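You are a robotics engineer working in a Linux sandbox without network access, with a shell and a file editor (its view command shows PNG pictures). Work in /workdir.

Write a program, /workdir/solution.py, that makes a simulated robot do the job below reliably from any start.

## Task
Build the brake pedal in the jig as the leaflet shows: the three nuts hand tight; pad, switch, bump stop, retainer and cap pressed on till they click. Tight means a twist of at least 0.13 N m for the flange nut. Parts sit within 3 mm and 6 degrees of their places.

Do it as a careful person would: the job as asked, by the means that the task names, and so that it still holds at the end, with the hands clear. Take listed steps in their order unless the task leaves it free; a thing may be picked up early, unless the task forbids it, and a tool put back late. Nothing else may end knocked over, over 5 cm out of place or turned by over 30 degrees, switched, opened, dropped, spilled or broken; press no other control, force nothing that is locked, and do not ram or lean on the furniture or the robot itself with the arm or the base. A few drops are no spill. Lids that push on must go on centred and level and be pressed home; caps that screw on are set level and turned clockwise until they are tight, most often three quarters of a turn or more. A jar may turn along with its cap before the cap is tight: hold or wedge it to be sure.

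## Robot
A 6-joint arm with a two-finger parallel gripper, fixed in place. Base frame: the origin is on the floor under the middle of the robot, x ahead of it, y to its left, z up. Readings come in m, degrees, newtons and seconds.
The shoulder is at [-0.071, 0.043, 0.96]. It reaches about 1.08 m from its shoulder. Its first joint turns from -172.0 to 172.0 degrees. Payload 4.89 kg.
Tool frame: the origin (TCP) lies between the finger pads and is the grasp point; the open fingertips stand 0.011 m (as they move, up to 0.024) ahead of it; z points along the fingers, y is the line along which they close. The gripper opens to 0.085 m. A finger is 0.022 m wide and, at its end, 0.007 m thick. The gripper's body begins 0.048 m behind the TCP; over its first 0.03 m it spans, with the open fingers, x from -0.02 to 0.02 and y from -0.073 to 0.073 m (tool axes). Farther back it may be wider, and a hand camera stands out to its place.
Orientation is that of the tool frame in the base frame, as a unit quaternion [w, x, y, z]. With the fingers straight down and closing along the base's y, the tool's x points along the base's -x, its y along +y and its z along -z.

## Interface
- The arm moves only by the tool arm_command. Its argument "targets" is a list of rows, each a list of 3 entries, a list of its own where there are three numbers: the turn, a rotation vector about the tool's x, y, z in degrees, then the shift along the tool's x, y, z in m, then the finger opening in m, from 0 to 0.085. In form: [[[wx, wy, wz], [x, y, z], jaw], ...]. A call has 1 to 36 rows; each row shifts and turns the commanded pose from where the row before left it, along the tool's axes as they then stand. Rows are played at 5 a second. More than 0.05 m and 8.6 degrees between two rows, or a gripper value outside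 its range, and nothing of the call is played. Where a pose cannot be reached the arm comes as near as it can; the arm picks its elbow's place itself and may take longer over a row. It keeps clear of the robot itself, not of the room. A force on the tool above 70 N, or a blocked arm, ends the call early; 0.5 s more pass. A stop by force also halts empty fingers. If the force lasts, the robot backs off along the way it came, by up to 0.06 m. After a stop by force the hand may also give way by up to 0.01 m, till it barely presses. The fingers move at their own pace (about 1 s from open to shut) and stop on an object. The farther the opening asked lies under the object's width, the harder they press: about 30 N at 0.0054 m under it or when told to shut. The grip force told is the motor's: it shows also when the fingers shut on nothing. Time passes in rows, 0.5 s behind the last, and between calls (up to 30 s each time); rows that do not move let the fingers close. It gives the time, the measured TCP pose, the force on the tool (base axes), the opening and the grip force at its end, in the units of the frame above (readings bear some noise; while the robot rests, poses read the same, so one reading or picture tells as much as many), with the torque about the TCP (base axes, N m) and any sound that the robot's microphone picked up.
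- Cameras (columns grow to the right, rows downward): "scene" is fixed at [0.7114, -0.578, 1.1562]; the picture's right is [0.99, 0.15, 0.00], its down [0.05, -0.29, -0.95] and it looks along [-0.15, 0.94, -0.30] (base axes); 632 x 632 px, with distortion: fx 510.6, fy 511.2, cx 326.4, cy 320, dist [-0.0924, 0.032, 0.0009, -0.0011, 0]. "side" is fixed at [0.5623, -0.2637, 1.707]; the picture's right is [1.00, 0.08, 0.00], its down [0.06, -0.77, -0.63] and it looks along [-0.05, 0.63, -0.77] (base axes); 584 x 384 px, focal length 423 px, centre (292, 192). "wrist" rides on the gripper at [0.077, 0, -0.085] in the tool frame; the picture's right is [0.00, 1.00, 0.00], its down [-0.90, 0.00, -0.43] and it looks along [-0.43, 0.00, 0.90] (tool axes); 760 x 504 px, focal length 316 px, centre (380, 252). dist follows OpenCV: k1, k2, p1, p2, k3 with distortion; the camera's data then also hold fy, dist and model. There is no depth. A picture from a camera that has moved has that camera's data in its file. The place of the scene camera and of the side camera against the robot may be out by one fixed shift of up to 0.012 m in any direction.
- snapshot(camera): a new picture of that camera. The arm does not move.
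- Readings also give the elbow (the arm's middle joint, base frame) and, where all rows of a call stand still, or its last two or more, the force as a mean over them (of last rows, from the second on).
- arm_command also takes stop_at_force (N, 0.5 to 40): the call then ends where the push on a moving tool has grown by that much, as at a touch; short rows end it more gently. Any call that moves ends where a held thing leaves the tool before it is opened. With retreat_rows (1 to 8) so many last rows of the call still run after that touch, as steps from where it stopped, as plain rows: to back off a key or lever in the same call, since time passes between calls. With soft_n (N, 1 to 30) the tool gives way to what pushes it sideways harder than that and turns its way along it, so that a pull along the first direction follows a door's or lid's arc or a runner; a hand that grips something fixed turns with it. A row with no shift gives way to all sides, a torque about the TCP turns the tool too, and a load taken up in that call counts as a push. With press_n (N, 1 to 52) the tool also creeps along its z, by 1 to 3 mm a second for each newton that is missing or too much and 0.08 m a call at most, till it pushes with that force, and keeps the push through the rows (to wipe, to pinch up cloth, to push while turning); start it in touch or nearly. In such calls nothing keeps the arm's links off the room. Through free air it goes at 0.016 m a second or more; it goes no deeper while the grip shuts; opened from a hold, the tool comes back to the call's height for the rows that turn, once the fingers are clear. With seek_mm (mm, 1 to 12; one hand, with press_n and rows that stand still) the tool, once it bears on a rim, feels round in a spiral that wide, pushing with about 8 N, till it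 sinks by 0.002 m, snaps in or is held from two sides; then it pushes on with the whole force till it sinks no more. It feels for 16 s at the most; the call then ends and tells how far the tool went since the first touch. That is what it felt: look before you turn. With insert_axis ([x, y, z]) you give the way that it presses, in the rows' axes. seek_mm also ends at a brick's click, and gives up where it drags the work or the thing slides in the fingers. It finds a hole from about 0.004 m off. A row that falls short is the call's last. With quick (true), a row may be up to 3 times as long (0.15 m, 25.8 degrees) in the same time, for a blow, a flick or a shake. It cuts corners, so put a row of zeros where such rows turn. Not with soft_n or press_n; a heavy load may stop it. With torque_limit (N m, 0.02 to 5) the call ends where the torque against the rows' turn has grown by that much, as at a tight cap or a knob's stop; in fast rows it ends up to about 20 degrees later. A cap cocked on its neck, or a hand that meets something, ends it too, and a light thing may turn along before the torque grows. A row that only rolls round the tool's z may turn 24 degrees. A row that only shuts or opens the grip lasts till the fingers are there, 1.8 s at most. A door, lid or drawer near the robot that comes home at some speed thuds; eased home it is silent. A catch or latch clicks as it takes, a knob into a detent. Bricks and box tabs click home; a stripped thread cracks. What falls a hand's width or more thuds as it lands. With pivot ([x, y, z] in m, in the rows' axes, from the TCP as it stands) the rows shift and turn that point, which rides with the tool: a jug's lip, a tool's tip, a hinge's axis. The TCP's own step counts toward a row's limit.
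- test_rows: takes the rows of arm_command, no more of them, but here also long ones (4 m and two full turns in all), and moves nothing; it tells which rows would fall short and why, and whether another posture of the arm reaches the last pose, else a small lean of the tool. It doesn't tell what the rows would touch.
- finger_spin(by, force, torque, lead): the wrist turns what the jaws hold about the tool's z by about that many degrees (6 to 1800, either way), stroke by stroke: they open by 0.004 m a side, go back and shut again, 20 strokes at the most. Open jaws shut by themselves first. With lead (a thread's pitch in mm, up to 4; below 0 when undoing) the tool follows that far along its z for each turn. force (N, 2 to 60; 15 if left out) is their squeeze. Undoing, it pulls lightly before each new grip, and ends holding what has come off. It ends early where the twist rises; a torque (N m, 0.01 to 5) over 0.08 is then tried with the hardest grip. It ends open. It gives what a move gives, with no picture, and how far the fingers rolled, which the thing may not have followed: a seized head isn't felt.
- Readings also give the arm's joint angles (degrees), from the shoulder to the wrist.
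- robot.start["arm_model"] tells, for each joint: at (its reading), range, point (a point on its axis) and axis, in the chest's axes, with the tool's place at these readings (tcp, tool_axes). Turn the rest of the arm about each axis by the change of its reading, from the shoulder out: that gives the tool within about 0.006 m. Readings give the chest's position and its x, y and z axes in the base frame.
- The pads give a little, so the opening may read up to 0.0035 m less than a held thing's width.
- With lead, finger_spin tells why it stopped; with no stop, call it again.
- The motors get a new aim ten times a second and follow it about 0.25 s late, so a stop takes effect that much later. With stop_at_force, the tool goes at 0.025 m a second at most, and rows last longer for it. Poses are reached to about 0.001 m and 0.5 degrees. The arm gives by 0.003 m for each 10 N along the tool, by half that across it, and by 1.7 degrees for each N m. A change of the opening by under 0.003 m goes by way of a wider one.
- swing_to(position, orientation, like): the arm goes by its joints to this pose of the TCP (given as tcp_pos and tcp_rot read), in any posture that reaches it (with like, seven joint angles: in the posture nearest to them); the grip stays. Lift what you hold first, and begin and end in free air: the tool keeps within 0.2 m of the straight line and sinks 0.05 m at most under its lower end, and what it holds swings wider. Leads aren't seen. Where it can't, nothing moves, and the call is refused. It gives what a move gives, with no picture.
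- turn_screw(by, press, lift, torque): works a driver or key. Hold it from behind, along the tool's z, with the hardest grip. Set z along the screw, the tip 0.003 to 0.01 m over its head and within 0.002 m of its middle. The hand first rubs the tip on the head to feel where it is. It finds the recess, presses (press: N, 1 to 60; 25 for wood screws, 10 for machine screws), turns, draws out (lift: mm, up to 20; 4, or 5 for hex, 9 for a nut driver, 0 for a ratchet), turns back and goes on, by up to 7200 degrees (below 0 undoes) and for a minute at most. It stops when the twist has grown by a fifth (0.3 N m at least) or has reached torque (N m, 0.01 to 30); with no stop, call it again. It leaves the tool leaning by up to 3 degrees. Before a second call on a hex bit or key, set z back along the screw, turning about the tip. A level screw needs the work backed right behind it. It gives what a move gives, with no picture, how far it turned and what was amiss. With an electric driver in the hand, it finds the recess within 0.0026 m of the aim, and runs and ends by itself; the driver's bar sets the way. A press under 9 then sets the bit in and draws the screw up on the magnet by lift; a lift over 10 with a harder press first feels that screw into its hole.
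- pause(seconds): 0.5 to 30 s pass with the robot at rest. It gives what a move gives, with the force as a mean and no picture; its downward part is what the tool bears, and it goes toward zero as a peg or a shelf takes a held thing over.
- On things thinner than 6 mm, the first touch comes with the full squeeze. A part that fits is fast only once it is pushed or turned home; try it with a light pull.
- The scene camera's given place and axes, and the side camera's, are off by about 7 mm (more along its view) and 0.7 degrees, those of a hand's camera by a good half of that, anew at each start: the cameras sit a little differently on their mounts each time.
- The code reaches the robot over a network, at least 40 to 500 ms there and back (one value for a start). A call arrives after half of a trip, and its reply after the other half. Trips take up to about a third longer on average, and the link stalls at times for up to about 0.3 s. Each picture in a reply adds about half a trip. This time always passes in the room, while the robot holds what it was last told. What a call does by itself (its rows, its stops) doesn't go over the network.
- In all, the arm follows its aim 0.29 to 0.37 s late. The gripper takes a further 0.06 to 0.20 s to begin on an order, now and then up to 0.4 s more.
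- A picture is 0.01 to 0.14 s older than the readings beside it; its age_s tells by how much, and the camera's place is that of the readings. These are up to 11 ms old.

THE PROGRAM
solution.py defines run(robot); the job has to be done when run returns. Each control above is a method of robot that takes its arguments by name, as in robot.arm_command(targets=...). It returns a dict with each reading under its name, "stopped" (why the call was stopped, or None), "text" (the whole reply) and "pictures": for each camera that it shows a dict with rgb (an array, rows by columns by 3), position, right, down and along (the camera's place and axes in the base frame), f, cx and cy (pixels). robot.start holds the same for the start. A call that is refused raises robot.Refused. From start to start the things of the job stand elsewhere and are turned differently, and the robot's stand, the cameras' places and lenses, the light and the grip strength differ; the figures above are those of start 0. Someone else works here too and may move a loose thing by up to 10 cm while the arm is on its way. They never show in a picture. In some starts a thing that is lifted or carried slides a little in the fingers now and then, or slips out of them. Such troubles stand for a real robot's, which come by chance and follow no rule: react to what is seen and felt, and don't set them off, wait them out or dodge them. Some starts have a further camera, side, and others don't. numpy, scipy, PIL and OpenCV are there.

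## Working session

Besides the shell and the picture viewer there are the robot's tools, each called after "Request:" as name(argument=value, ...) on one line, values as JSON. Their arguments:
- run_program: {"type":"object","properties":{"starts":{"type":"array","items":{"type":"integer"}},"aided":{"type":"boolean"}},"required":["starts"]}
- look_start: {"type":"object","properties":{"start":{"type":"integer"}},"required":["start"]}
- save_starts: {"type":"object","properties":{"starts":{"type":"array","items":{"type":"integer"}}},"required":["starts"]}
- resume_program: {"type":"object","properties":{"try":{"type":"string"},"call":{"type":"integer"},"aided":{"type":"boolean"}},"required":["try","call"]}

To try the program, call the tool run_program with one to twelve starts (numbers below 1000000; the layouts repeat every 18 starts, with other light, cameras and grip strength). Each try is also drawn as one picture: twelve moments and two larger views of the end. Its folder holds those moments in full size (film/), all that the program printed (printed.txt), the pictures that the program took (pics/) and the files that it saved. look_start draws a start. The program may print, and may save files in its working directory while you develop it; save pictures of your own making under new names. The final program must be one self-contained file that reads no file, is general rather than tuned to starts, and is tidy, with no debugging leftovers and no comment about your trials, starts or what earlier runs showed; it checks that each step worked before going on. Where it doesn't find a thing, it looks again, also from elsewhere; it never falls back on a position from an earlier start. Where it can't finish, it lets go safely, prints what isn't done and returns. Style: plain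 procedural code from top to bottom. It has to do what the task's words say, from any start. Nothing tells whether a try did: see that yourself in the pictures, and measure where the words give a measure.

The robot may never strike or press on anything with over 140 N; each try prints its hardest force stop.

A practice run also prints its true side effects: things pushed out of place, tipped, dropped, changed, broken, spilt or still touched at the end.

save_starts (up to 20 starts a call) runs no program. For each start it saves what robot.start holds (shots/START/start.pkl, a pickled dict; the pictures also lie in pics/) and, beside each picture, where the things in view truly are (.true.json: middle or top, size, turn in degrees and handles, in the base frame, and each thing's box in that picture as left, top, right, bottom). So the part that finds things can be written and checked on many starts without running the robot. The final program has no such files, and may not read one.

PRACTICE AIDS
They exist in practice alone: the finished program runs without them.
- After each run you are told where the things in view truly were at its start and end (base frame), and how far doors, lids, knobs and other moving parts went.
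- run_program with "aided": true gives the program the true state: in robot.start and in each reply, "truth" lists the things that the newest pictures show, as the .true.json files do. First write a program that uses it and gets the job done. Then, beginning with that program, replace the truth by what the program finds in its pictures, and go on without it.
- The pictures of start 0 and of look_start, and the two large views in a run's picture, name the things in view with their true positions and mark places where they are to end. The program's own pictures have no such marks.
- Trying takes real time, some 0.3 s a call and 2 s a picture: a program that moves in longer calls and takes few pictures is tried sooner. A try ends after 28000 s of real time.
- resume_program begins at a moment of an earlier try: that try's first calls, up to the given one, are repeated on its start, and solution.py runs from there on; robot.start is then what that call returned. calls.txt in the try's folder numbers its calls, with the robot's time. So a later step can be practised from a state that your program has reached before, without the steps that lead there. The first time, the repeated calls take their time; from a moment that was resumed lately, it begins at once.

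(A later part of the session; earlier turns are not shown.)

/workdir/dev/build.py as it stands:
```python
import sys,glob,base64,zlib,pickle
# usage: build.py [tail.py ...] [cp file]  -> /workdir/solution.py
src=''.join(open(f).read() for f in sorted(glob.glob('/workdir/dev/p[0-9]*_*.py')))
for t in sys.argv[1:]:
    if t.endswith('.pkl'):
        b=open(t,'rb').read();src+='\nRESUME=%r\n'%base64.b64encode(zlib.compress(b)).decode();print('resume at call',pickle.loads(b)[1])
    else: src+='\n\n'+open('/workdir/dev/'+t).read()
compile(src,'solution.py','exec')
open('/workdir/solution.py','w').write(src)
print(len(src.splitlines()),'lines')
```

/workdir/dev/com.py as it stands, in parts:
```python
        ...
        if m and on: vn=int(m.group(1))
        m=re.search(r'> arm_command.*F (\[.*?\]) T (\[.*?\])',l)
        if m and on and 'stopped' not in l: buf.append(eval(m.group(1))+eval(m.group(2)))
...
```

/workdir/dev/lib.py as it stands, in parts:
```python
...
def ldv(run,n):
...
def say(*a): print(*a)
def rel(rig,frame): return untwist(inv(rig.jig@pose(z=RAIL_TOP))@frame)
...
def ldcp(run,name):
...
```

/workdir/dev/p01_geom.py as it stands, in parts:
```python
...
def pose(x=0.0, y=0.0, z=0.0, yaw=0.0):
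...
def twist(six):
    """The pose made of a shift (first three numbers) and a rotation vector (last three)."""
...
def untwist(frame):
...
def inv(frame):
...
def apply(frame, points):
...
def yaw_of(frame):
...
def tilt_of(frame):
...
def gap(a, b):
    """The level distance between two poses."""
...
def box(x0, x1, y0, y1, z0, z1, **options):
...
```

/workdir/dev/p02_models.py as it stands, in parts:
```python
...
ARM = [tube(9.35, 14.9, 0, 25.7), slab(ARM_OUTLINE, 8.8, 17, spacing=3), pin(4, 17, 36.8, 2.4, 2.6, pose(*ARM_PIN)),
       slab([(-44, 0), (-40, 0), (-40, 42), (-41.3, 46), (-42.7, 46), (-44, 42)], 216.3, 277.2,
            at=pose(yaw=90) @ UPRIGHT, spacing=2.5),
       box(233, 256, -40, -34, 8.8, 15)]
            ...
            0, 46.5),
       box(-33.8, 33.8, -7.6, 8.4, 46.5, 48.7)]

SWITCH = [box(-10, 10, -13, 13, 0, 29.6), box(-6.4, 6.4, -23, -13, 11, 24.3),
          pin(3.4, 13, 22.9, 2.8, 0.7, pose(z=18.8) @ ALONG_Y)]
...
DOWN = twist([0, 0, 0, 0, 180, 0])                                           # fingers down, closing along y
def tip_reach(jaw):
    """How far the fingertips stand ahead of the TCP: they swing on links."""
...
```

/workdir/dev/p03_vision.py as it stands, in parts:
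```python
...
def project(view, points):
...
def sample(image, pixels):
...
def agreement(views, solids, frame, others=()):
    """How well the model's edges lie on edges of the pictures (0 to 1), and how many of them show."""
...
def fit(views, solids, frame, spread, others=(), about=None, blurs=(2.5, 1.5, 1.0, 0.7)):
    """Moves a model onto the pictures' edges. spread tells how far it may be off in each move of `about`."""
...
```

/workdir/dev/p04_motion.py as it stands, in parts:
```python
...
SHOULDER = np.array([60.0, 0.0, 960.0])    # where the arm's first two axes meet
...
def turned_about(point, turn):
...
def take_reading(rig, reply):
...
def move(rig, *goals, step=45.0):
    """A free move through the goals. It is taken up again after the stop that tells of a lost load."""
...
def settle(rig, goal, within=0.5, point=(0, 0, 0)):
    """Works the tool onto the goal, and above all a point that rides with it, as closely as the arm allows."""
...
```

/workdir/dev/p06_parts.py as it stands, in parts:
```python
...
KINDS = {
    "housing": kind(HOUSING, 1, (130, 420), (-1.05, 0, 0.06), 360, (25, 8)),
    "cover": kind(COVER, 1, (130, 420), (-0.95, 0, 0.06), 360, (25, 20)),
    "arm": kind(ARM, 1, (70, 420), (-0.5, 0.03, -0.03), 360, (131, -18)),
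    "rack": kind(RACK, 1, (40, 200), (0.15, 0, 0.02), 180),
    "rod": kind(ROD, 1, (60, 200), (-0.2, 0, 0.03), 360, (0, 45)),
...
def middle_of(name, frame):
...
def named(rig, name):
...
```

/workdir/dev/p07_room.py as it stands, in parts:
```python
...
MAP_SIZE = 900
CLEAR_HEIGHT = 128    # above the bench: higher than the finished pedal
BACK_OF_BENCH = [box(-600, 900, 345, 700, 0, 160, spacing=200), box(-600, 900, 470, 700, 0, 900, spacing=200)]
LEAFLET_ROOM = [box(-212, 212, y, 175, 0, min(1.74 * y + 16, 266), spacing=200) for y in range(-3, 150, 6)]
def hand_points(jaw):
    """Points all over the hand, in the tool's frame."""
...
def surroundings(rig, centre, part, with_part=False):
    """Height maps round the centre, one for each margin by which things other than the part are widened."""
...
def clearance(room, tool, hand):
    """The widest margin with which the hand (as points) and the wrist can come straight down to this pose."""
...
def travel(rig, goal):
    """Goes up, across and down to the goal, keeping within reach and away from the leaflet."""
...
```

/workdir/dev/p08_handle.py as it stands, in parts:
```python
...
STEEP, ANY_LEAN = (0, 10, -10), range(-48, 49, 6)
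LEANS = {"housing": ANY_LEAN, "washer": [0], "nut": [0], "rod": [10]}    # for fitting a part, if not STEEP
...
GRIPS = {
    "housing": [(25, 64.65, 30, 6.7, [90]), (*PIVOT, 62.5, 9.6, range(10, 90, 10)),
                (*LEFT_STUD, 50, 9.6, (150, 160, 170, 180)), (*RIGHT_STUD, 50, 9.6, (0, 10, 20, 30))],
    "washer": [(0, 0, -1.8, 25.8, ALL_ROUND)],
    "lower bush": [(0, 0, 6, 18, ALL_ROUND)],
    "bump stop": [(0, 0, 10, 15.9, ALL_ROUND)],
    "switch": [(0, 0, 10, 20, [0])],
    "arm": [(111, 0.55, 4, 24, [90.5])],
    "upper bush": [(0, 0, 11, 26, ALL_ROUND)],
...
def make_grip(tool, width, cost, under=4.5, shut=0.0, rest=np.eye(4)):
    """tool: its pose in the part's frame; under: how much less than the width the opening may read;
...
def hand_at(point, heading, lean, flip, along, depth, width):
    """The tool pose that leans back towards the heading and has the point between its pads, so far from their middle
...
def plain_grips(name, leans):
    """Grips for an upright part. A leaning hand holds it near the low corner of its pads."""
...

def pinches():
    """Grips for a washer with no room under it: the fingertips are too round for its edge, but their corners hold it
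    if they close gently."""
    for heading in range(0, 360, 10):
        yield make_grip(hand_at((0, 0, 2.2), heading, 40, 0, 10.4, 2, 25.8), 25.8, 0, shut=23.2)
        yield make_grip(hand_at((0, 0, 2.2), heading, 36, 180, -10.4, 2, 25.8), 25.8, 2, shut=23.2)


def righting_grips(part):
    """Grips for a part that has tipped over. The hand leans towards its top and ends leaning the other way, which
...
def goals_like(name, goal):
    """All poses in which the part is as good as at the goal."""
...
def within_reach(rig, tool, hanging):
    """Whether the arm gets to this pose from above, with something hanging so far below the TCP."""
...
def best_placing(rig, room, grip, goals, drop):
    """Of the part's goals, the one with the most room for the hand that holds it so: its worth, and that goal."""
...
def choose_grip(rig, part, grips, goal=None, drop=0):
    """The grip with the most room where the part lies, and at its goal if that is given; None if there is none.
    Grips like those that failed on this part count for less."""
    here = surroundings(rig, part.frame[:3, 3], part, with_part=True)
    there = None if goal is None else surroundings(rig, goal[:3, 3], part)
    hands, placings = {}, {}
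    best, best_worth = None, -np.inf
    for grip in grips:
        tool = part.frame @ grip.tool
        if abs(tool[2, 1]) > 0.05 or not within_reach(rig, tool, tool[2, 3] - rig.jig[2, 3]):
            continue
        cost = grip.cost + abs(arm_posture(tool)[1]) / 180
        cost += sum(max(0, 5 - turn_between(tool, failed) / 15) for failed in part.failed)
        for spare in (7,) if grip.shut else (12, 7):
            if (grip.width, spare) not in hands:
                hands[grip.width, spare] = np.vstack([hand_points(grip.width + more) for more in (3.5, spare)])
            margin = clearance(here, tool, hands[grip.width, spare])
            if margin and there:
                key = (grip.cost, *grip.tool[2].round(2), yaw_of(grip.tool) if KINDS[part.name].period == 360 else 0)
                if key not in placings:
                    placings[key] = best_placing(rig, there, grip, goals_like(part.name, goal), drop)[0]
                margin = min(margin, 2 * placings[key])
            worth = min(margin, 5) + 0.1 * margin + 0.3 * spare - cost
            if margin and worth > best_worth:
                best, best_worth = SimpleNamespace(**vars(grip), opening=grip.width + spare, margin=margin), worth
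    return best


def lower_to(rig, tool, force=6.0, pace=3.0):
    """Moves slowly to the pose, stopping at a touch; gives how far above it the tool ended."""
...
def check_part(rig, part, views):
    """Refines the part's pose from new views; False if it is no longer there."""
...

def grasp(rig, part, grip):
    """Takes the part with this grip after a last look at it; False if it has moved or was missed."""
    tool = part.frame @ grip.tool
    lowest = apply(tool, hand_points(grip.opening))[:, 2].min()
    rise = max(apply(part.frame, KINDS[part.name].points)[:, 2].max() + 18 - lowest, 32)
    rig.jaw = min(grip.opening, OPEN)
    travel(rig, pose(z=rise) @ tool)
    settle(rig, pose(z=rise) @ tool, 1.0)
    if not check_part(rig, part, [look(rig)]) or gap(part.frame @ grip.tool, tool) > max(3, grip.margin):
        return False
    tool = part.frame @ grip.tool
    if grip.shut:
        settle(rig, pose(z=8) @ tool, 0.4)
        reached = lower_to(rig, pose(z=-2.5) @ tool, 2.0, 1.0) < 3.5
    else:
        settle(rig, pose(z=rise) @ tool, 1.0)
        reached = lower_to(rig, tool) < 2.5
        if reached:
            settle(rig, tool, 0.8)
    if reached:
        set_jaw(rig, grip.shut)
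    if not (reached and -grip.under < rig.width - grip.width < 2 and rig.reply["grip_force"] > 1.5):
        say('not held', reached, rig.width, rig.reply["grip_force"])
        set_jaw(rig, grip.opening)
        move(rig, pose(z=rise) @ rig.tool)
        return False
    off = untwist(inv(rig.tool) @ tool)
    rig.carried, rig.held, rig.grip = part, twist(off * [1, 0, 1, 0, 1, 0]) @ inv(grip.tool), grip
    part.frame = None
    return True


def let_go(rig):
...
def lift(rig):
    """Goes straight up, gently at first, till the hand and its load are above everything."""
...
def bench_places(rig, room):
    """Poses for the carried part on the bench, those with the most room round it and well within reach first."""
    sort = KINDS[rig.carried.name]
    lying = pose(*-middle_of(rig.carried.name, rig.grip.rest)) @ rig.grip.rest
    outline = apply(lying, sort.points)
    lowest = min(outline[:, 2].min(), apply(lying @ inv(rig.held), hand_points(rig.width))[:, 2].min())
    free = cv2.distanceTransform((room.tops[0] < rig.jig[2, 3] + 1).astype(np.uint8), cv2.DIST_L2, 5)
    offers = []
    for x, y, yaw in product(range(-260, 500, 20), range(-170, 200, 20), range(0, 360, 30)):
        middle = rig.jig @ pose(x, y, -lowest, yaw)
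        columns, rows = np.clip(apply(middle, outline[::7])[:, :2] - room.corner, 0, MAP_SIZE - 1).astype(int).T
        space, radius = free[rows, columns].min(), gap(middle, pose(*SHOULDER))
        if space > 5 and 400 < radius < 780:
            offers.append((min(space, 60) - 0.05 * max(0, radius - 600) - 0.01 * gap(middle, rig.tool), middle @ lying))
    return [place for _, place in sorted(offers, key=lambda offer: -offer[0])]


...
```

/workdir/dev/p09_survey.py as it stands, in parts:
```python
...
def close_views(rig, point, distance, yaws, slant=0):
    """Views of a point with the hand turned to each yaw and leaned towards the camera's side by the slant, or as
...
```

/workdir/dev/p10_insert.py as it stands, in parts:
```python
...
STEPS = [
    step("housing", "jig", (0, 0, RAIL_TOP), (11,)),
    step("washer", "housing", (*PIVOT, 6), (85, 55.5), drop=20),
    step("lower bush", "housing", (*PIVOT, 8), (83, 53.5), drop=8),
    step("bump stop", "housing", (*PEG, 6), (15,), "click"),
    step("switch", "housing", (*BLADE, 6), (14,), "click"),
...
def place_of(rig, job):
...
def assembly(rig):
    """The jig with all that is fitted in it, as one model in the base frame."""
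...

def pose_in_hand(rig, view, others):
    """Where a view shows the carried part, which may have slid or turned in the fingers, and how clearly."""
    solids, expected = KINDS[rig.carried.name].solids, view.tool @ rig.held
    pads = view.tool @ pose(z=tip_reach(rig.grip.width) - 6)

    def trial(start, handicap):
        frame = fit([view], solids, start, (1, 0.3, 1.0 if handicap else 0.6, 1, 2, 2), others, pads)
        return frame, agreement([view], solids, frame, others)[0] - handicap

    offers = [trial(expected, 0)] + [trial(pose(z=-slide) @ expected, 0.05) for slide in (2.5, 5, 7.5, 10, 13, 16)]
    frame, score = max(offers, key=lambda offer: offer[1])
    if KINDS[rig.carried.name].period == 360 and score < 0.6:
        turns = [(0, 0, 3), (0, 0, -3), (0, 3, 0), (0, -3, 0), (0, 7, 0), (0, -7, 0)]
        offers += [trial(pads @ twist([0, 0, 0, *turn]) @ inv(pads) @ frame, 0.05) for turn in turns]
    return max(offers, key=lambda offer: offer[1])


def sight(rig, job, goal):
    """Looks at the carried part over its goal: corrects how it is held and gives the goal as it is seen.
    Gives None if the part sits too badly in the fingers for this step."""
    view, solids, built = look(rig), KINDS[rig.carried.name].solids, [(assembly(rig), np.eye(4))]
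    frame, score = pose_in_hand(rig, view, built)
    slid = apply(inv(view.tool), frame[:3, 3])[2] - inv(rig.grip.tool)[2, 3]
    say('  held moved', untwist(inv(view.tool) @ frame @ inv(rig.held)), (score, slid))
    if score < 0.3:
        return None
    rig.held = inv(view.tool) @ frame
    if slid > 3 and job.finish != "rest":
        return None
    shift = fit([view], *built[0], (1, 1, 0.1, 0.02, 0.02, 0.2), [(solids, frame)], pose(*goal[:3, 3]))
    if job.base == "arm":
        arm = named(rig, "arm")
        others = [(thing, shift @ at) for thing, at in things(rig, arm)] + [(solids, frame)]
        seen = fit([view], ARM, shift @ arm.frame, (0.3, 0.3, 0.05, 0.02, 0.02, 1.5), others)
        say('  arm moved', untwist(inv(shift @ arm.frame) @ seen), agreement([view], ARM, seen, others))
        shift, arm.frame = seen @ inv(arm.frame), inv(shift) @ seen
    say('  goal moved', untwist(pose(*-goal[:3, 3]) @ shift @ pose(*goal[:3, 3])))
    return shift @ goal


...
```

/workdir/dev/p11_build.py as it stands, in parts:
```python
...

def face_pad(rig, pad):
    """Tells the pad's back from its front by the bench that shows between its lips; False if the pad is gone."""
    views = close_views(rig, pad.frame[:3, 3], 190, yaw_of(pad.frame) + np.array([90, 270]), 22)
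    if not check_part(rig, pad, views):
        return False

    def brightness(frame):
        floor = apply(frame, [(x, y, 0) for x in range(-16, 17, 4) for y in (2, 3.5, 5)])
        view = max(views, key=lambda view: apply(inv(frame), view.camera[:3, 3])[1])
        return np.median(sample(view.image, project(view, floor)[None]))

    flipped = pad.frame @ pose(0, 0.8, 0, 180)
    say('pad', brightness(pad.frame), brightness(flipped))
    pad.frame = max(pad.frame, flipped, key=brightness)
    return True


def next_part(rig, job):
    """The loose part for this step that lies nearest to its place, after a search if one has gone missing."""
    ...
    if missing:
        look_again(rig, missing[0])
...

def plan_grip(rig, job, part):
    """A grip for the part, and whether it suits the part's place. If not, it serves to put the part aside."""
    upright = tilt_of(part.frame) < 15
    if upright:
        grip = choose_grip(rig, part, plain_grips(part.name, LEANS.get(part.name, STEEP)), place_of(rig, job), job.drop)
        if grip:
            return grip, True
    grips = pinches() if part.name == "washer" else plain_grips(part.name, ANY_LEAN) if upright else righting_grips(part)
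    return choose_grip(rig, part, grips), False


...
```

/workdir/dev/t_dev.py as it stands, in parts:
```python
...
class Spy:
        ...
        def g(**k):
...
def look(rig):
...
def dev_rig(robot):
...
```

```bash
cd /workdir/dev; python - <<'E'
import re
s=open('p11_build.py').read()
a=s.index('def face_pad');b=s.index('def next_part')
s=s[:a]+'''def face_pad(rig, pad):
    """Tells the pad's front from its back by the ribs; False if the pad is gone."""
    views = close_views(rig, pad.frame[:3, 3], 190, yaw_of(pad.frame) + np.array([90, 270]), 22)
    if not check_part(rig, pad, views):
        return False
    eyes = [apply(inv(pad.frame), view.camera[:3, 3]) for view in views]
    slant, view = max(zip([y / z for _, y, z in eyes], views), key=lambda entry: abs(entry[0]))
    x, z = np.meshgrid(np.arange(-19, 19.1, 0.5), np.arange(14, 34, 2))
    face = apply(pad.frame, np.dstack([x, np.full_like(x, 8 * np.sign(slant)), z]))
    steps = np.diff(sample(view.image, project(view, face)).mean((0, 2)))
    ribs = abs(np.mean(steps * np.exp(2j * np.pi * x[0, 1:] / RIB_PITCH)))
    say('pad ribs', slant, ribs)
    if (ribs > 0.25) == (slant > 0):
        pad.frame = pad.frame @ pose(0, 0.8, 0, 180)
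    return True


'''+s[b:]
open('p11_build.py','w').write(s)
s=open('p02_models.py').read()
s=s.replace('''       box(-33.8, 33.8, -7.6, 8.4, 46.5, 48.7)]
''','''       box(-33.8, 33.8, -7.6, 8.4, 46.5, 48.7)]
RIB_PITCH = 9.6
''')
open('p02_models.py','w').write(s)
s=open('p08_handle.py').read()
s=s.replace("reached = lower_to(rig, tool) < 2.5\n","reached = lower_to(rig, tool) < 2.5 or not rig.stopped\n")
open('p08_handle.py','w').write(s)
s=open('p10_insert.py').read()
a=s.index('def pose_in_hand');b=s.index('def sight')
s=s[:a]+'''def pose_in_hand(rig, view, others):
    """Where a view shows the carried part, which may have slid or turned in the fingers, and how clearly."""
    solids = KINDS[rig.carried.name].solids
    pads = view.tool @ pose(z=tip_reach(rig.grip.width) - 6)

    def trial(start, handicap):
        frame = fit([view], solids, start, (1, 0.3, 1.0 if handicap else 0.6, 1, 2, 2), others, pads)
        return frame, agreement([view], solids, frame, others)[0] - handicap

    def slid(frame, lengths):
        return [trial(pose(z=-length) @ frame, 0.05) for length in lengths]

    def swung(frame, turns):
        return [trial(pads @ twist([0, 0, 0, *turn]) @ inv(pads) @ frame, 0.05) for turn in turns]

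    expected = view.tool @ rig.held
    offers = [trial(expected, 0)] + slid(expected, (2.5, 5, 7.5, 10, 13, 16))
    if max(score for _, score in offers) < 0.55:
        offers += swung(expected, [(0, sign * angle, 0) for sign in (1, -1) for angle in (4, 9, 15, 22, 30, 38)])
        offers += swung(expected, [(0, 0, 4), (0, 0, -4)])
    for _ in range(3):
        frame, score = max(offers, key=lambda offer: offer[1])
        if score < 0.6:
            offers += slid(frame, (-3, 0, 3)) + swung(frame, 3 * np.vstack([np.eye(3), -np.eye(3)]))
        if max(score for _, score in offers) < score + 0.02:
            break
    return max(offers, key=lambda offer: offer[1])


'''+s[b:]
open('p10_insert.py','w').write(s)
E
cat > e12.py <<'E'
from lib import *
import re
def vn(run,call):
    return int(re.search(r'\[%d \d+s\]   view (\d+)'%call,open(f'/workdir/runs/{run}/log.txt').read()).group(1))
for run,call in (('031_start8',229),('031_start8',254),('031_start12',204),('031_start12',231),('031_start8',636)):
    v,rig=ldv(run,vn(run,call));t=time.time()
    f,s=pose_in_hand(rig,v,[(assembly(rig),np.eye(4))])
    pads=v.tool@pose(z=tip_reach(rig.grip.width)-6)
    print(run,call,untwist(inv(pads)@f@inv(v.tool@rig.held)@pads),round(s,2),round(time.time()-t,1))
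E
python e12.py
```

```text
031_start8 229 [ 2.78 -0.13  5.1  -1.01 29.45  0.9 ] 0.64 1.0
031_start8 254 [-0.32  0.11 -0.04  0.67 -0.4  -0.19] 0.69 0.2
031_start12 204 [ 1.66 -0.04  3.95 -0.19 19.67 -0.38] 0.58 1.3
031_start12 231 [ 0.77  0.62  9.94 -0.11  2.66  0.95] 0.44 1.3
031_start8 636 [ -0.55  -0.08   3.04  -0.13 -40.46   0.18] 0.66 1.1
```

```bash
cd /workdir/dev; cat > t_d.py <<'E'
def run(robot):
    global VERBOSE
    rig,resumed=dev_rig(robot)
    VERBOSE=True
    job=STEPS[5];part=named(rig,'arm')
    try:
        for x,z in ((116,4),(116,4),(116,4),(116,7),(116,7),(116,1),(116,1),(123,4),(123,4),(111,4)):
            GRIPS['arm']=[(x,0.55,z,24,[90.5])]
            grip=choose_grip(rig,part,plain_grips('arm',[0]))
            home=part.frame
            if not grasp(rig,part,grip):
                print('missed');look(rig);break
            home=rig.tool.copy();w=rig.width
            lift(rig)
            tool=pose(z=100)@place_of(rig,job)@inv(rig.held)
            travel(rig,tool)
            take_reading(rig,rig.robot.pause(seconds=5))
            v=look(rig);f,s=pose_in_hand(rig,v,[(assembly(rig),np.eye(4))])
            pads=v.tool@pose(z=tip_reach(rig.grip.width)-6)
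            print(x,z,round(w,1),untwist(inv(pads)@f@inv(v.tool@rig.held)@pads),round(s,2))
            travel(rig,pose(z=25)@home);settle(rig,pose(z=25)@home,1.0)
            lower_to(rig,pose(z=-4)@home,6.0,1.5)
            part.frame=rig.tool@rig.held;part.frame=pose(*part.frame[:2,3],rig.jig[2,3],yaw_of(part.frame))
            let_go(rig);lift(rig)
    except Exception as e:
        say(traceback.format_exc());print('FAILED',repr(e)[:150]);look(rig)
E
python build.py t_dev.py t_d.py ../runs/031_start12/cp_done4.pkl
```

```text
resume at call 193
1842 lines
```

Request:
resume_program(try="031_start12", call=193, aided=true)

```text
start 12: the program ran to its end; ended at 499 s after 63 calls; force stops 0; side effects: bp arm is still touched; picture: runs/032_start12/film.png
truly, at the start (base frame, m): pedal housing middle [0.476, 0.725, 0.786], turned -122.0 degrees; bare pedal arm middle [0.468, 0.359, 0.763], turned -46.0 degrees; thrust washer middle [0.64, 0.144, 0.752], turned -45.0 degrees; flanged bush middle [0.596, 0.232, 0.748], turned -143.0 degrees; spacer tube middle [0.723, 0.48, 0.768], turned -15.0 degrees; thrust washer middle [0.681, 0.111, 0.753], turned -45.0 degrees; flanged bush middle [0.742, 0.195, 0.748], turned -30.0 degrees; spacer tube middle [0.699, 0.224, 0.768], turned 160.0 degrees; push rod middle [0.216, 0.642, 0.745], turned -118.0 degrees; spring sleeve middle [0.763, 0.079, 0.748], turned 106.0 degrees; return spring middle [0.919, 0.105, 0.747], turned -59.0 degrees; housing cover middle [0.287, 0.807, 0.751], turned -44.0 degrees; ribbed pad middle [0.881, 0.002, 0.765], turned 177.0 degrees; rod retainer middle [0.848, 0.36, 0.746], turned -118.0 degrees; bump stop middle [0.851, 0.23, 0.754], turned -124.0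 degrees; stop lamp switch middle [0.77, 0.296, 0.755], turned -159.0 degrees
truly, at the end (base frame, m): pedal housing middle [0.518, 0.504, 0.808], turned -45.0 degrees; bare pedal arm middle [0.487, 0.375, 0.771], turned -47.0 degrees; thrust washer middle [0.495, 0.516, 0.769], turned 64.0 degrees; flanged bush middle [0.495, 0.516, 0.778], turned -116.0 degrees; spacer tube middle [0.723, 0.48, 0.768], turned -15.0 degrees; thrust washer middle [0.681, 0.111, 0.753], turned -45.0 degrees; flanged bush middle [0.742, 0.195, 0.748], turned -30.0 degrees; spacer tube middle [0.699, 0.224, 0.768], turned 160.0 degrees; push rod middle [0.216, 0.642, 0.745], turned -118.0 degrees; spring sleeve middle [0.763, 0.079, 0.748], turned 106.0 degrees; return spring middle [0.919, 0.105, 0.747], turned -59.0 degrees; housing cover middle [0.287, 0.807, 0.751], turned -44.0 degrees; ribbed pad middle [0.881, 0.002, 0.765], turned 177.0 degrees; rod retainer middle [0.848, 0.36, 0.746], turned -118.0 degrees; bump stop middle [0.505, 0.473, 0.782], turned -88.0 degrees; stop lamp switch middle [0.528, 0.431, 0.783], turned -46.0 degrees
116 4 24.7 [-0.34  0.26  2.08 -0.26 -0.44 -0.53] 0.67
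116 4 24.7 [ 0.07  0.12  8.59  5.08 -0.32 -0.35] 0.46
116 4 24.9 [ 0.77  0.35  9.16  4.65 -0.68 -0.25] 0.47
FAILED Slipped('the arm slipped out of the fingers')
```

```bash
cd /workdir/dev; grep -v "gate" ../runs/032_start12/log.txt | cut -c1-140 | sed 's/arm_command/ac/' | head -70; python vw.py 4 $(for n in $(seq 38 45); do echo 032_start12:${n}o; done)
```

```text
[194 166s]   > ac 18 {} p [469.7 381.5 827.2] F [0.2, -0.5, 0.8] T [0.0, -0.02, -0.03] w 31.0 g 0.1  
[195 167s]   view 38
[196 168s]   > ac 1 {} p [468.2 380.6 827. ] F [-0.3, 0.1, -0.7] T [0.01, 0.0, 0.01] w 31.0 g 0.1  
[197 170s]   > ac 20 {'stop_at_force': 6.0} p [467.6 380.5 767.5] F [0.5, -0.4, -0.7] T [0.04, 0.0, 0.04] w 30.2 g 0.0  
[198 170s]   > ac 1 {} p [468.5 380.6 768.7] F [0.1, 0.5, -1.0] T [0.04, -0.01, 0.0] w 30.9 g 0.1  
[199 171s]   > ac 1 {} p [468.7 380.8 767.4] F [-0.9, 0.0, 0.7] T [0.01, -0.02, 0.0] w 30.9 g 0.0  
[200 172s]   > ac 1 {} p [468.6 380.8 767.5] F [-0.1, -0.2, 0.3] T [0.0, 0.0, -0.1] w 24.7 g 20.9  {'mean force': [-0.11, -0.47, -0
[201 173s]   > ac 2 {} p [468.6 380.7 786.7] F [0.0, -0.6, -4.9] T [0.03, -0.02, 0.0] w 24.7 g 21.0  
[202 176s]   > ac 7 {} p [467.8 380.8 895.9] F [-0.6, -0.2, -5.5] T [0.03, -0.02, 0.0] w 24.7 g 20.7  
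[203 178s]   > ac 9 {} p [578.1 432.8 900.1] F [-0.5, -0.6, -4.2] T [0.01, -0.03, -0.01] w 24.7 g 20.7  
[204 183s]   > pause 0 {'seconds': 5} p [578.1 432.8 900.2] F [0.5, -0.6, -5.1] T [0.0, -0.02, 0.01] w 24.7 g 20.6  {'mean force': [-0.06, 0
[205 184s]   view 39
[206 188s]   > ac 14 {} p [467.4 382.2 793.8] F [-0.7, -0.5, -5.0] T [0.02, -0.01, 0.0] w 24.7 g 20.8  
[207 189s]   > ac 1 {} p [468.8 380.7 793.3] F [0.2, -0.9, -5.0] T [0.06, -0.04, 0.01] w 24.7 g 20.8  
[208 192s]   > ac 20 {'stop_at_force': 6.0} p [468.5 380.2 767.8] F [0.6, -0.3, -3.2] T [0.04, -0.03, -0.03] w 24.7 g 21.0 stopped 
[209 193s]   > ac 1 {} p [468.8 380.5 768.1] F [0.7, 1.5, -0.3] T [0.07, -0.03, -0.02] w 30.0 g 1.1  {'mean force': [0.64, 0.76, -0
[210 194s]   > ac 2 {} p [468.4 380.7 787.5] F [0.1, -0.8, 0.3] T [-0.01, -0.01, 0.01] w 29.8 g 0.0  
[211 195s]   > ac 7 {} p [468.1 377.9 891.4] F [-0.7, 0.2, 0.0] T [0.01, 0.01, 0.03] w 29.8 g 0.0  
[212 195s]   > ac 2 {} p [468.2 382.6 825.2] F [-0.6, 0.4, -0.3] T [-0.01, -0.05, 0.0] w 35.9 g 0.1  
[213 196s]   > ac 1 {} p [468.3 379.2 826.8] F [0.6, 0.6, 0.1] T [0.01, 0.0, 0.02] w 35.9 g 0.1  
[214 197s]   view 40
[215 198s]   > ac 1 {} p [472.  380.2 828. ] F [0.0, 0.3, 0.2] T [0.04, 0.02, 0.0] w 35.9 g 0.1  
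[216 198s]   > ac 1 {} p [471.  380.1 826.7] F [0.0, 0.0, 0.4] T [-0.01, -0.01, -0.01] w 35.9 g 0.0  
[217 200s]   > ac 20 {'stop_at_force': 6.0} p [470.8 380.9 770.4] F [-0.8, 0.6, -0.7] T [-0.01, 0.03, -0.01] w 35.9 g 0.1  
[218 201s]   > ac 1 {} p [471.9 379.9 768. ] F [-0.1, -0.7, 0.9] T [-0.03, 0.02, 0.02] w 35.9 g 0.1  
[219 201s]   > ac 1 {} p [471.7 380.  767.5] F [0.2, 0.7, -0.9] T [0.02, -0.04, 0.11] w 24.7 g 21.1  {'mean force': [0.15, 0.43, 0.
[220 202s]   > ac 2 {} p [472.2 379.8 787.1] F [-0.3, -0.1, -4.9] T [0.02, -0.03, 0.04] w 24.7 g 20.2  
[221 203s]   > ac 7 {} p [471.5 380.6 896.3] F [-0.6, 1.3, -5.2] T [0.05, -0.06, -0.02] w 24.7 g 21.2  
[222 206s]   > ac 9 {} p [578.3 434.1 901.8] F [-0.6, 0.0, -5.0] T [0.04, -0.03, 0.0] w 24.7 g 20.9  
[223 210s]   > pause 0 {'seconds': 5} p [578.2 434.2 901.9] F [-0.1, 0.3, -4.7] T [0.02, -0.04, -0.01] w 24.7 g 21.1  {'mean force': [0.05, 
[224 211s]   view 41
[225 217s]   > ac 14 {} p [471.6 380.2 792.1] F [0.6, -0.1, -5.3] T [0.04, 0.0, 0.0] w 24.7 g 20.1  
[226 220s]   > ac 20 {'stop_at_force': 6.0} p [470.1 379.  767.5] F [0.1, -0.5, -3.2] T [0.07, -0.04, 0.01] w 24.7 g 21.0 stopped i
[227 220s]   > ac 1 {} p [470.1 378.9 767.5] F [0.2, 0.5, -0.4] T [0.0, 0.03, -0.02] w 30.0 g 0.0  {'mean force': [-0.15, -0.13, -0
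[228 221s]   > ac 2 {} p [470.1 379.  787.3] F [0.2, 0.3, 0.7] T [-0.01, -0.01, -0.01] w 30.0 g 0.1  
[229 222s]   > ac 7 {} p [469.8 379.3 892.6] F [-0.1, 0.0, -0.1] T [-0.02, -0.01, -0.03] w 30.0 g 0.1  
[230 222s]   > ac 2 {} p [468.1 380.  828.1] F [0.3, 0.2, 0.9] T [-0.04, -0.03, 0.0] w 36.5 g 0.1  
[231 223s]   > ac 1 {} p [470.9 379.5 826.3] F [-0.8, -0.5, -0.5] T [0.02, -0.01, 0.03] w 36.5 g 0.0  
[232 223s]   > ac 1 {} p [469.9 378.4 826.5] F [-0.2, 0.4, 0.1] T [0.02, -0.02, -0.02] w 36.5 g 0.1  
[233 224s]   view 42
[234 226s]   > ac 20 {'stop_at_force': 6.0} p [470.5 378.8 767.5] F [0.3, 0.1, 0.3] T [0.04, 0.0, 0.01] w 36.5 g 0.1  
[235 226s]   > ac 1 {} p [470.3 378.9 768.5] F [-0.3, -0.6, 0.7] T [-0.05, -0.03, -0.05] w 36.5 g 0.1  
[236 227s]   > ac 1 {} p [470.4 378.9 768.6] F [-0.2, 0.3, 0.9] T [-0.02, -0.03, 0.04] w 24.9 g 20.7  {'mean force': [0.33, -0.29, 
[237 228s]   > ac 2 {} p [470.3 378.7 787.8] F [0.4, 0.0, -5.5] T [0.03, -0.01, 0.0] w 24.9 g 20.5  
[238 230s]   > ac 7 {} p [470.5 378.6 897.2] F [0.0, 0.1, -5.5] T [0.0, -0.03, 0.01] w 24.9 g 20.6  
[239 231s]   > ac 9 {} p [576.8 434.  902.1] F [0.3, 0.0, -5.4] T [0.01, -0.02, 0.03] w 24.9 g 20.6  
[240 234s]   > pause 0 {'seconds': 5} p [576.8 434.  902.2] F [-0.3, -1.1, -4.8] T [0.04, -0.01, 0.0] w 24.9 g 20.7  {'mean force': [-0.02, 
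[241 235s]   view 43
[242 239s]   > ac 14 {} p [471.6 378.6 793.1] F [-0.4, 0.6, -4.8] T [0.03, -0.02, 0.0] w 24.9 g 20.5  
[243 240s]   > ac 1 {} p [470.3 379.6 793.5] F [-0.4, 0.4, -4.9] T [0.06, -0.03, 0.01] w 24.9 g 20.6  
[244 243s]   > ac 20 {'stop_at_force': 6.0} p [470.8 378.7 768.7] F [0.7, 0.3, -2.0] T [0.02, -0.09, -0.03] w 24.9 g 21.4 stopped i
[245 243s]   > ac 1 {} p [470.7 378.7 768.7] F [-0.4, -0.1, 0.7] T [0.0, 0.04, 0.0] w 30.3 g 0.0  {'mean force': [-0.16, 0.05, -0.6
[246 244s]   > ac 2 {} p [469.6 378.6 789.2] F [0.5, -0.1, 0.5] T [-0.02, 0.02, 0.0] w 30.3 g 0.1  
[247 245s]   > ac 7 {} p [471.7 379.  891.6] F [0.1, -0.6, 0.6] T [-0.01, 0.0, 0.01] w 30.3 g 0.0  
[248 245s]   > ac 2 {} p [471.5 378.4 827.4] F [-0.5, -0.5, 0.1] T [0.01, -0.01, 0.01] w 30.3 g 0.1  
[249 246s]   view 44
[250 247s]   > ac 1 {} p [469.4 378.3 827.1] F [0.9, 0.2, -0.1] T [0.0, -0.02, 0.03] w 30.3 g 0.1  
[251 248s]   > ac 19 {'stop_at_force': 6.0} p [469.1 378.7 770.5] F [0.5, 0.7, -0.2] T [0.06, 0.02, 0.0] w 30.3 g 0.1  
[252 248s]   > ac 1 {} p [469.1 378.7 770.4] F [0.9, -0.3, -0.3] T [0.01, -0.02, 0.03] w 30.3 g 0.0  
[253 249s]   > ac 1 {} p [470.2 378.9 770.4] F [0.2, -0.3, -0.3] T [0.0, 0.02, 0.04] w 30.3 g 0.2  
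[254 249s]   > ac 1 {} p [470.1 378.9 771.7] F [0.0, 0.6, 0.9] T [0.11, -0.07, -0.03] w 24.4 g 20.8  {'mean force': [0.18, -0.2, 0.
[255 250s]   > ac 2 {} p [470.5 378.5 789.4] F [-0.1, 0.4, -6.0] T [-0.03, -0.01, 0.02] w 8.1 g 20.9  
[255 250s] Traceback (most recent call last):
  File "solution.py", line 1828, in run
    lift(rig)
    ~~~~^^^^^
  File "solution.py", line 1209, in lift
    move(rig, pose(z=min(20, top[2, 3] - rig.tool[2, 3])) @ rig.tool, step=10)
    ~~~~^^^^^^^^^^^^^^^^^^^^^^^^^^^^^^^^^^^^^^^^^^^^^^^^^^^^^^^^^^^^^^^^^^^^^^
  File "solution.py", line 622, in move
```

View /workdir/m.png

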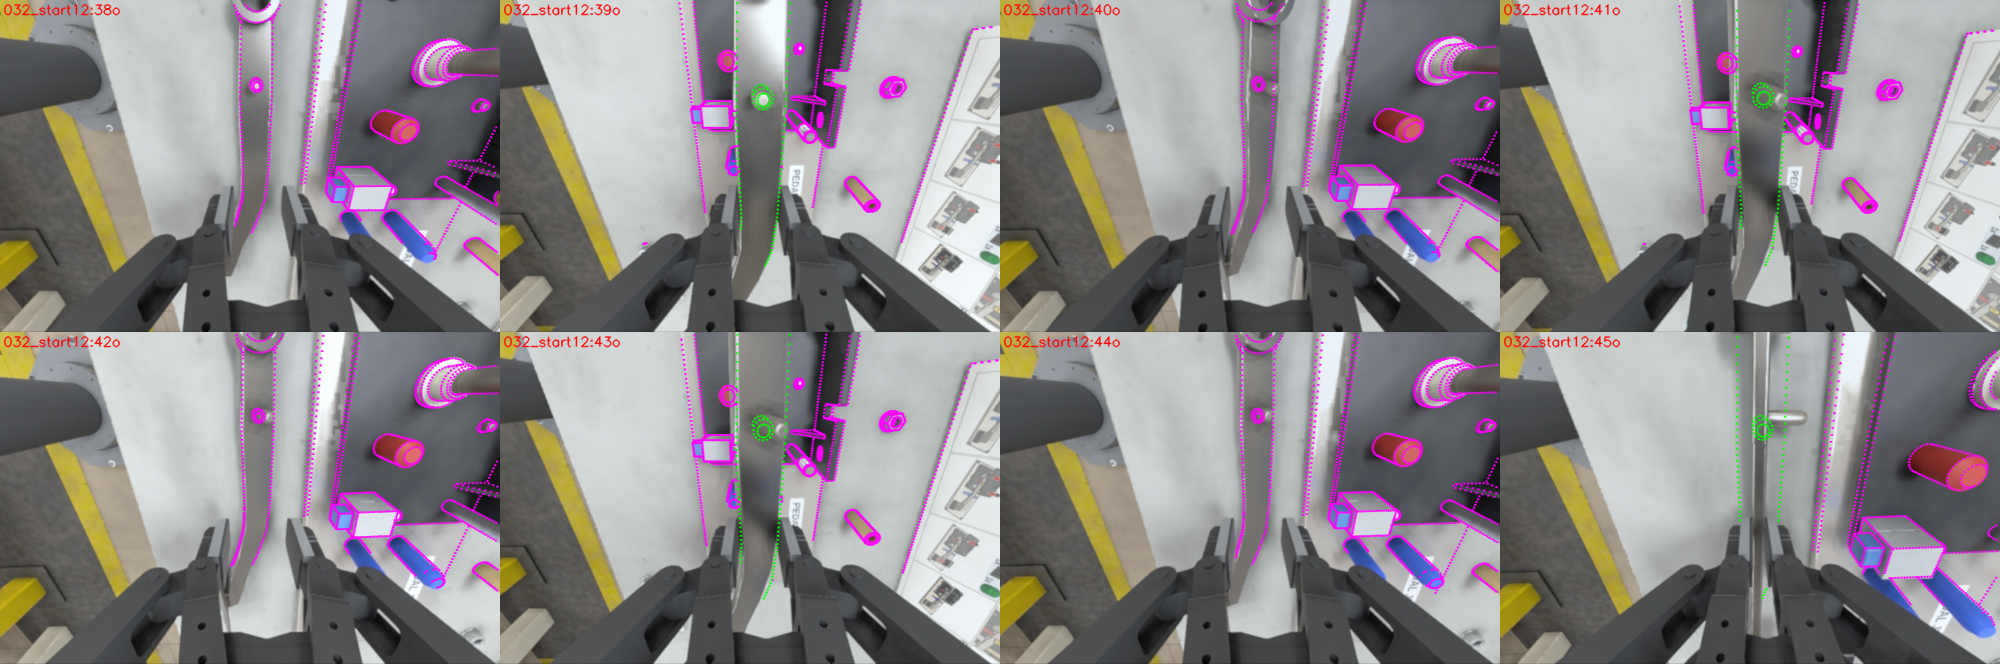

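```bash
cd /workdir/dev
cat > e13.py <<'E'
from lib import *
V=[ldv('031_start12',n) for n in (40,41,42)];views=[v for v,_ in V];rig=V[-1][1]
v,rig2=ldv('031_start12',43);f0=named(rig2,'arm').frame
for r in (0,-10,-20,-30):
    f=f0@pose(116,0,10)@twist([0,0,-4*(r<0),r,0,0])@pose(-116,0,-10)
    f=fit(views,ARM,f,(5,5,5,10,3,3),about=pose(*apply(f,[116,0,10])))
    print(r,untwist(inv(f0)@f),agreement(views,ARM,f),apply(f,KINDS['arm'].points)[:,2].min()-rig.jig[2,3])
for run,n in (('031_start12',44),('032_start12',41),('032_start12',43)):
    v,rig=ldv(run,n);pads=v.tool@pose(z=tip_reach(rig.grip.width)-6);o=[(assembly(rig),np.eye(4))]
    for r in (15,22,-15,-22):
        e=v.tool@rig.held;f=pads@twist([0,0,2,r,0,0])@inv(pads)@e
        for k in range(2): f=fit([v],ARM,f,(1,1,2,4,2,2),o,pads)
        print(run,n,r,untwist(inv(pads)@f@inv(e)@pads),agreement([v],ARM,f,o))
from scipy.spatial import ConvexHull
for name,com in (('arm',(118.6,-9.3,15)),('housing',(24,22,20)),('cover',(24,22,4)),('rod',(0,40,4.9)),('spring',(4,6,7)),('pad',(0,-2,25)),('switch',(0,-1,15))):
    P=KINDS[name].points;H=ConvexHull(P);out=[]
    for eq,s in zip(H.equations,H.simplices):
        d=-(eq[:3]@com+eq[3]);q=np.array(com)+d*eq[:3]
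        if (H.equations[:,:3]@q+H.equations[:,3]).max()<0.02 and not any(eq[:3]@n>0.99 for n,_ in out): out.append((eq[:3],d))
    print(name,[(np.round(n,2).tolist(),round(d,1)) for n,d in out])
E
python e13.py
```

```text
0 [ 2.31 -1.1   4.39 -3.64  2.63  0.12] (0.36953572509669114, 1478) -5.729685013494304
-10 [ -0.85  -4.68   1.63 -20.03   3.34   0.74] (0.5369738513546473, 1420) -3.528990219391062
-20 [ -0.56  -4.78   2.28 -20.21   3.64   0.8 ] (0.5345501271656534, 1419) -2.937274713456304
-30 [ -0.58  -4.79   2.34 -20.56   3.67   0.78] (0.5354317297254829, 1419) -2.9556726106532096
031_start12 44 15 [ 0.57 -0.82  6.19 10.63  5.24  0.3 ] (0.5446756859918079, 205)
031_start12 44 22 [ 0.96 -0.2   7.94 11.14  6.23 -0.3 ] (0.48175709389170474, 220)
031_start12 44 -15 [  0.36   0.66   5.33 -10.35   5.95   1.  ] (0.41288397549190126, 201)
031_start12 44 -22 [  1.09   0.24   3.37 -26.8    1.79   1.49] (0.31568676169763354, 207)
032_start12 41 15 [ 0.44 -1.7   2.37 16.93  2.51 -0.21] (0.5693244339716232, 180)
032_start12 41 22 [ 0.43 -1.7   2.36 16.94  2.49 -0.2 ] (0.5692645868174224, 180)
032_start12 41 -15 [  0.72   0.96   3.25 -12.86   1.55  -0.16] (0.38344549112788634, 168)
032_start12 41 -22 [  1.31   0.47   1.02 -13.12   1.27   0.03] (0.37406681886844745, 160)
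032_start12 43 15 [ 1.26 -1.2   3.16 17.33  2.56 -0.33] (0.5603335201881189, 182)
032_start12 43 22 [ 1.25 -1.22  3.08 17.33  2.52 -0.3 ] (0.5604421647598242, 182)
032_start12 43 -15 [  1.74   0.05   0.82 -12.9    0.8    0.31] (0.379555024478255, 157)
032_start12 43 -22 [  1.69   0.19   1.13 -13.25   0.79   0.22] (0.38634557105686806, 162)
arm [([0.07, 0.34, -0.94], np.float64(14.3)), ([0.1, 0.67, 0.74], np.float64(17.0)), ([-0.13, -0.99, 0.0], np.float64(21.4)), ([0.03, 1.0, 0.0], np.float64(20.9)), ([0.0, -0.0, -1.0], np.float64(15.0))]
housing [([-0.0, 0.22, 0.97], np.float64(65.1)), ([-0.95, -0.14, 0.28], np.float64(80.2)), ([0.34, -0.59, 0.73], np.float64(59.4)), ([0.93, -0.17, 0.34], np.float64(81.5)), ([-0.61, -0.48, 0.63], np.float64(72.9)), ([0.0, 0.67, 0.75], np.float64(60.2)), ([-1.0, 0.0, 0.01], np.float64(78.9)), ([-0.0, -0.87, 0.5], np.float64(58.0)), ([0.0, 0.0, -1.0], np.float64(20.0)), ([1.0, 0.0, 0.0], np.float64(80.9)), ([0.0, 1.0, -0.01], np.float64(46.2))]
cover [([-0.0, -1.0, 0.0], np.float64(40.9)), ([-0.0, -0.27, 0.96], np.float64(12.7)), ([-1.0, 0.0, -0.0], np.float64(78.9)), ([1.0, -0.0, -0.0], np.float64(81.0)), ([0.0, 1.0, -0.0], np.float64(37.0)), ([0.0, 0.0, -1.0], np.float64(4.0)), ([-0.92, 0.38, 0.0], np.float64(84.3)), ([0.92, 0.38, 0.0], np.float64(86.2))]
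rod [([0.16, 0.03, -0.99], np.float64(5.4)), ([-0.16, 0.03, -0.99], np.float64(5.4)), ([1.0, 0.06, 0.0], np.float64(7.4)), ([-1.0, 0.06, -0.0], np.float64(7.4)), ([0.16, 0.03, 0.99], np.float64(5.4)), ([-0.16, 0.03, 0.99], np.float64(5.4)), ([0.0, 1.0, 0.0], np.float64(60.0))]
spring [([0.0, -0.06, -1.0], np.float64(5.5)), ([-0.04, -0.04, 1.0], np.float64(5.4)), ([-0.56, -0.83, 0.0], np.float64(17.9)), ([-0.91, -0.42, 0.0], np.float64(16.8)), ([0.36, -0.93, 0.01], np.float64(14.9))]
pad [([0.0, 0.0, -1.0], np.float64(25.0)), ([0.0, -1.0, 0.0], np.float64(5.6)), ([-1.0, -0.0, 0.0], np.float64(33.8)), ([-0.0, 1.0, 0.0], np.float64(10.4)), ([-0.0, 0.0, 1.0], np.float64(23.7)), ([1.0, -0.0, -0.0], np.float64(33.8))]
switch [([-0.0, 0.85, -0.52], np.float64(19.8)), ([-0.0, -0.74, -0.67], np.float64(19.0)), ([0.0, 0.0, -1.0], np.float64(15.0)), ([-1.0, 0.0, -0.0], np.float64(10.0)), ([0.0, 0.0, 1.0], np.float64(14.6)), ([-0.0, -1.0, 0.0], np.float64(22.0)), ([1.0, -0.0, -0.0], np.float64(10.0))]
```

```bash
cd /workdir/dev; python - <<'E'
def sub(f,*pairs):
    s=open(f).read()
    for a,b in pairs:
        assert s.count(a)==1,(f,a,s.count(a));s=s.replace(a,b)
    open(f,'w').write(s)
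sub('p08_handle.py',
('"arm": [(111, 0.55, 4, 24, [90.5])]','"arm": [(115.8, 0.55, 4, 24, [90.5])]'),
('''def pinches():
    """Grips for a washer with no room under it: the fingertips are too round for its edge, but their corners hold it
    if they close gently."""
    for heading in range(0, 360, 10):
        yield make_grip(hand_at((0, 0, 2.2), heading, 40, 0, 10.4, 2, 25.8), 25.8, 0, shut=23.2)
        yield make_grip(hand_at((0, 0, 2.2), heading, 36, 180, -10.4, 2, 25.8), 25.8, 2, shut=23.2)
''','''def slanted_grips(part):
    """Grips for a part that lies aslant: with the hand as slanted as the part, or closing level on its edges."""
    for grip in plain_grips(part.name, STEEP):
        yield grip
        tool = part.frame @ grip.tool
        axis = np.cross([0, 0, 1], tool[:3, 1])
        turn = np.degrees(np.arcsin(tool[2, 1])) * axis / np.linalg.norm(axis)
        level = turned_about(apply(tool, [0, 0, tip_reach(grip.width) - 9]), turn) @ tool
        for rise in (0, 1, 2, 3, 4.5):
            yield make_grip(inv(part.frame) @ pose(z=rise) @ level, grip.width, grip.cost + 3 + rise)


def pinches(part):
    """Grips for a washer with no room under it: the fingertips are too round for its edge, but their corners hold it
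    if they close gently."""
    for heading in range(0, 360, 10):
        if abs((part.frame @ pose(yaw=heading))[2, 1]) < 0.05:
            yield make_grip(hand_at((0, 0, 2.2), heading, 40, 0, 10.4, 2, 25.8), 25.8, 0, shut=23.2)
            yield make_grip(hand_at((0, 0, 2.2), heading, 36, 180, -10.4, 2, 25.8), 25.8, 2, shut=23.2)
'''),
('part, with_part=True)','part, with_part=tilt_of(part.frame) < 5)'),
("if abs(tool[2, 1]) > 0.05 or not within_reach","if not within_reach"),
('''def grasp(rig, part, grip):''','''def drawn_back(tool, height):
    """The tool pose, raised by this much in the plane of its pads."""
    up = [0, 0, 1] - tool[2, 1] * tool[:3, 1]
    return pose(*height * up / up[2]) @ tool


def grasp(rig, part, grip):'''),
('''    travel(rig, pose(z=rise) @ tool)
    settle(rig, pose(z=rise) @ tool, 1.0)
    if not check''','''    travel(rig, drawn_back(tool, rise))
    settle(rig, drawn_back(tool, rise), 1.0)
    if not check'''),
('''        settle(rig, pose(z=rise) @ tool, 1.0)
        reached''','''        settle(rig, drawn_back(tool, rise), 1.0)
        reached'''),
("move(rig, pose(z=rise) @ rig.tool)","move(rig, drawn_back(rig.tool, rise))"),
('''    free = cv2.distanceTransform((room.tops[0] < rig.jig[2, 3] + 1).astype(np.uint8), cv2.DIST_L2, 5)
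    offers = []
    for x, y, yaw in product(range(-260, 500, 20), range(-170, 200, 20), range(0, 360, 30)):
        middle = rig.jig @ pose(x, y, -lowest, yaw)
        columns, rows = np.clip(apply(middle, outline[::7])[:, :2] - room.corner, 0, MAP_SIZE - 1).astype(int).T
        space, radius = free[rows, columns].min(), gap(middle, pose(*SHOULDER))
        if space > 5 and 400 < radius < 780:
''','''    covered = np.vstack([share * outline[::7] for share in np.arange(0, 1.01, 0.125)])
    free = cv2.distanceTransform((room.tops[0] < rig.jig[2, 3] + 1).astype(np.uint8), cv2.DIST_L2, 5)
    offers = []
    for x, y, yaw in product(range(-280, 500, 20), range(-170, 240, 20), range(0, 360, 30)):
        middle = rig.jig @ pose(x, y, -lowest, yaw)
        columns, rows = np.clip(apply(middle, covered)[:, :2] - room.corner, 0, MAP_SIZE - 1).astype(int).T
        space = min(free[rows, columns].min(), apply(pose(y=y, yaw=yaw), covered)[:, 1].min() - BENCH_FRONT)
        radius = gap(middle, pose(*SHOULDER))
        if space > 8 and 400 < radius < 820:
'''))
sub('p07_room.py',('BACK_OF_BENCH = [','BENCH_FRONT = -215    # in the jig\'s frame, as is the back of the bench with its boxes\nBACK_OF_BENCH = ['))
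sub('p06_parts.py',('360, (131, -18)),','360, (131, -18), tips=((-20, 4),)),'))
sub('p11_build.py',
('''    upright = tilt_of(part.frame) < 15
    if upright:
        grip = choose_grip(rig, part, plain_grips(part.name, LEANS.get(part.name, STEEP)), place_of(rig, job), job.drop)
        if grip:
            return grip, True
    grips = pinches() if part.name == "washer" else plain_grips(part.name, ANY_LEAN) if upright else righting_grips(part)
    return choose_grip(rig, part, grips), False
''','''    tilt = tilt_of(part.frame)
    if tilt < 5 or tilt < 35 and part.name != "washer":
        grips = plain_grips(part.name, LEANS.get(part.name, STEEP)) if tilt < 5 else slanted_grips(part)
        grip = choose_grip(rig, part, grips, place_of(rig, job), job.drop)
        if grip:
            return grip, True
    grips = pinches(part) if part.name == "washer" else plain_grips(part.name, ANY_LEAN) if tilt < 35 else righting_grips(part)
    return choose_grip(rig, part, grips), False
'''))
sub('p10_insert.py',
('''        offers += swung(expected, [(0, sign * angle, 0) for sign in (1, -1) for angle in (4, 9, 15, 22, 30, 38)])
        offers += swung(expected, [(0, 0, 4), (0, 0, -4)])
''','''        turns = np.array([(0, 4, 0), (0, 9, 0), (0, 0, 4), (9, 0, 0), (17, 0, 0)])
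        offers += swung(expected, np.vstack([turns, -turns]))
'''),
("    if score < 0.3:\n        return None\n","    if score < 0.47:\n        return None\n"))
E
cat > e14.py <<'E'
from lib import *
rig,n=ldcp('031_start12','done4');job=STEPS[5];part=named(rig,'arm')
t=time.time();g,s=plan_grip(rig,job,part);print(s,g.margin,g.opening,g.cost,time.time()-t)
room=surroundings(rig,place_of(rig,job)[:3,3],part);print(best_placing(rig,room,g,goals_like('arm',place_of(rig,job)),0)[0])
f0=part.frame
print([ (tilt_of(l),p) for l,p in KINDS['arm'].rests])
part.frame=pose(*middle_of('arm',f0)[:2],rig.jig[2,3],yaw_of(f0))@KINDS['arm'].rests[1][0]
t=time.time();g,s=plan_grip(rig,job,part);print(s,g.margin,g.opening,g.cost,time.time()-t,untwist(part.frame@g.tool@DOWN),apply(part.frame@g.tool,[0,0,tip_reach(24)]))
print(best_placing(rig,room,g,goals_like('arm',place_of(rig,job)),0)[0])
v,rig=ldv('031_start1',22);part=named(rig,'housing');g,s=plan_grip(rig,STEPS[0],part)
rig.carried,rig.held,rig.grip=part,inv(g.tool),g;part.frame=None;rig.width=9.2
room=surroundings(rig,apply(rig.jig,[115,0,0]),part);t=time.time();P=bench_places(rig,room);print(len(P),time.time()-t)
k=0
for place in P:
    tool=place@inv(rig.held)
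    if within_reach(rig, tool, tool[2, 3] - rig.jig[2, 3]) and clearance(room, pose(z=1.5) @ tool, hand_points(18)) >= 3:
        print(rel(rig,place));k+=1
        if k>3: break
E
python e14.py
```

```text
True 3 36 0.0 0.09860873222351074
2.092815317281421
[(np.float64(0.0), 360), (np.float64(20.39607805437113), 180), (np.float64(20.39607805437113), 180)]
True 4.21936320765851 36 5.0 0.20700502395629883 [465.8  377.96 766.07   1.69   4.13 -44.58] [464.51 379.23 742.28]
2.109681603829255
4 0.9495069980621338
[-148.   15.  -22.    0.   -0.  -90.]
[-132.  -35.  -22.    0.   -0.   90.]
[-148.   35.  -22.    0.   -0.  -90.]
[-132.  -15.  -22.    0.   -0.   90.]
```

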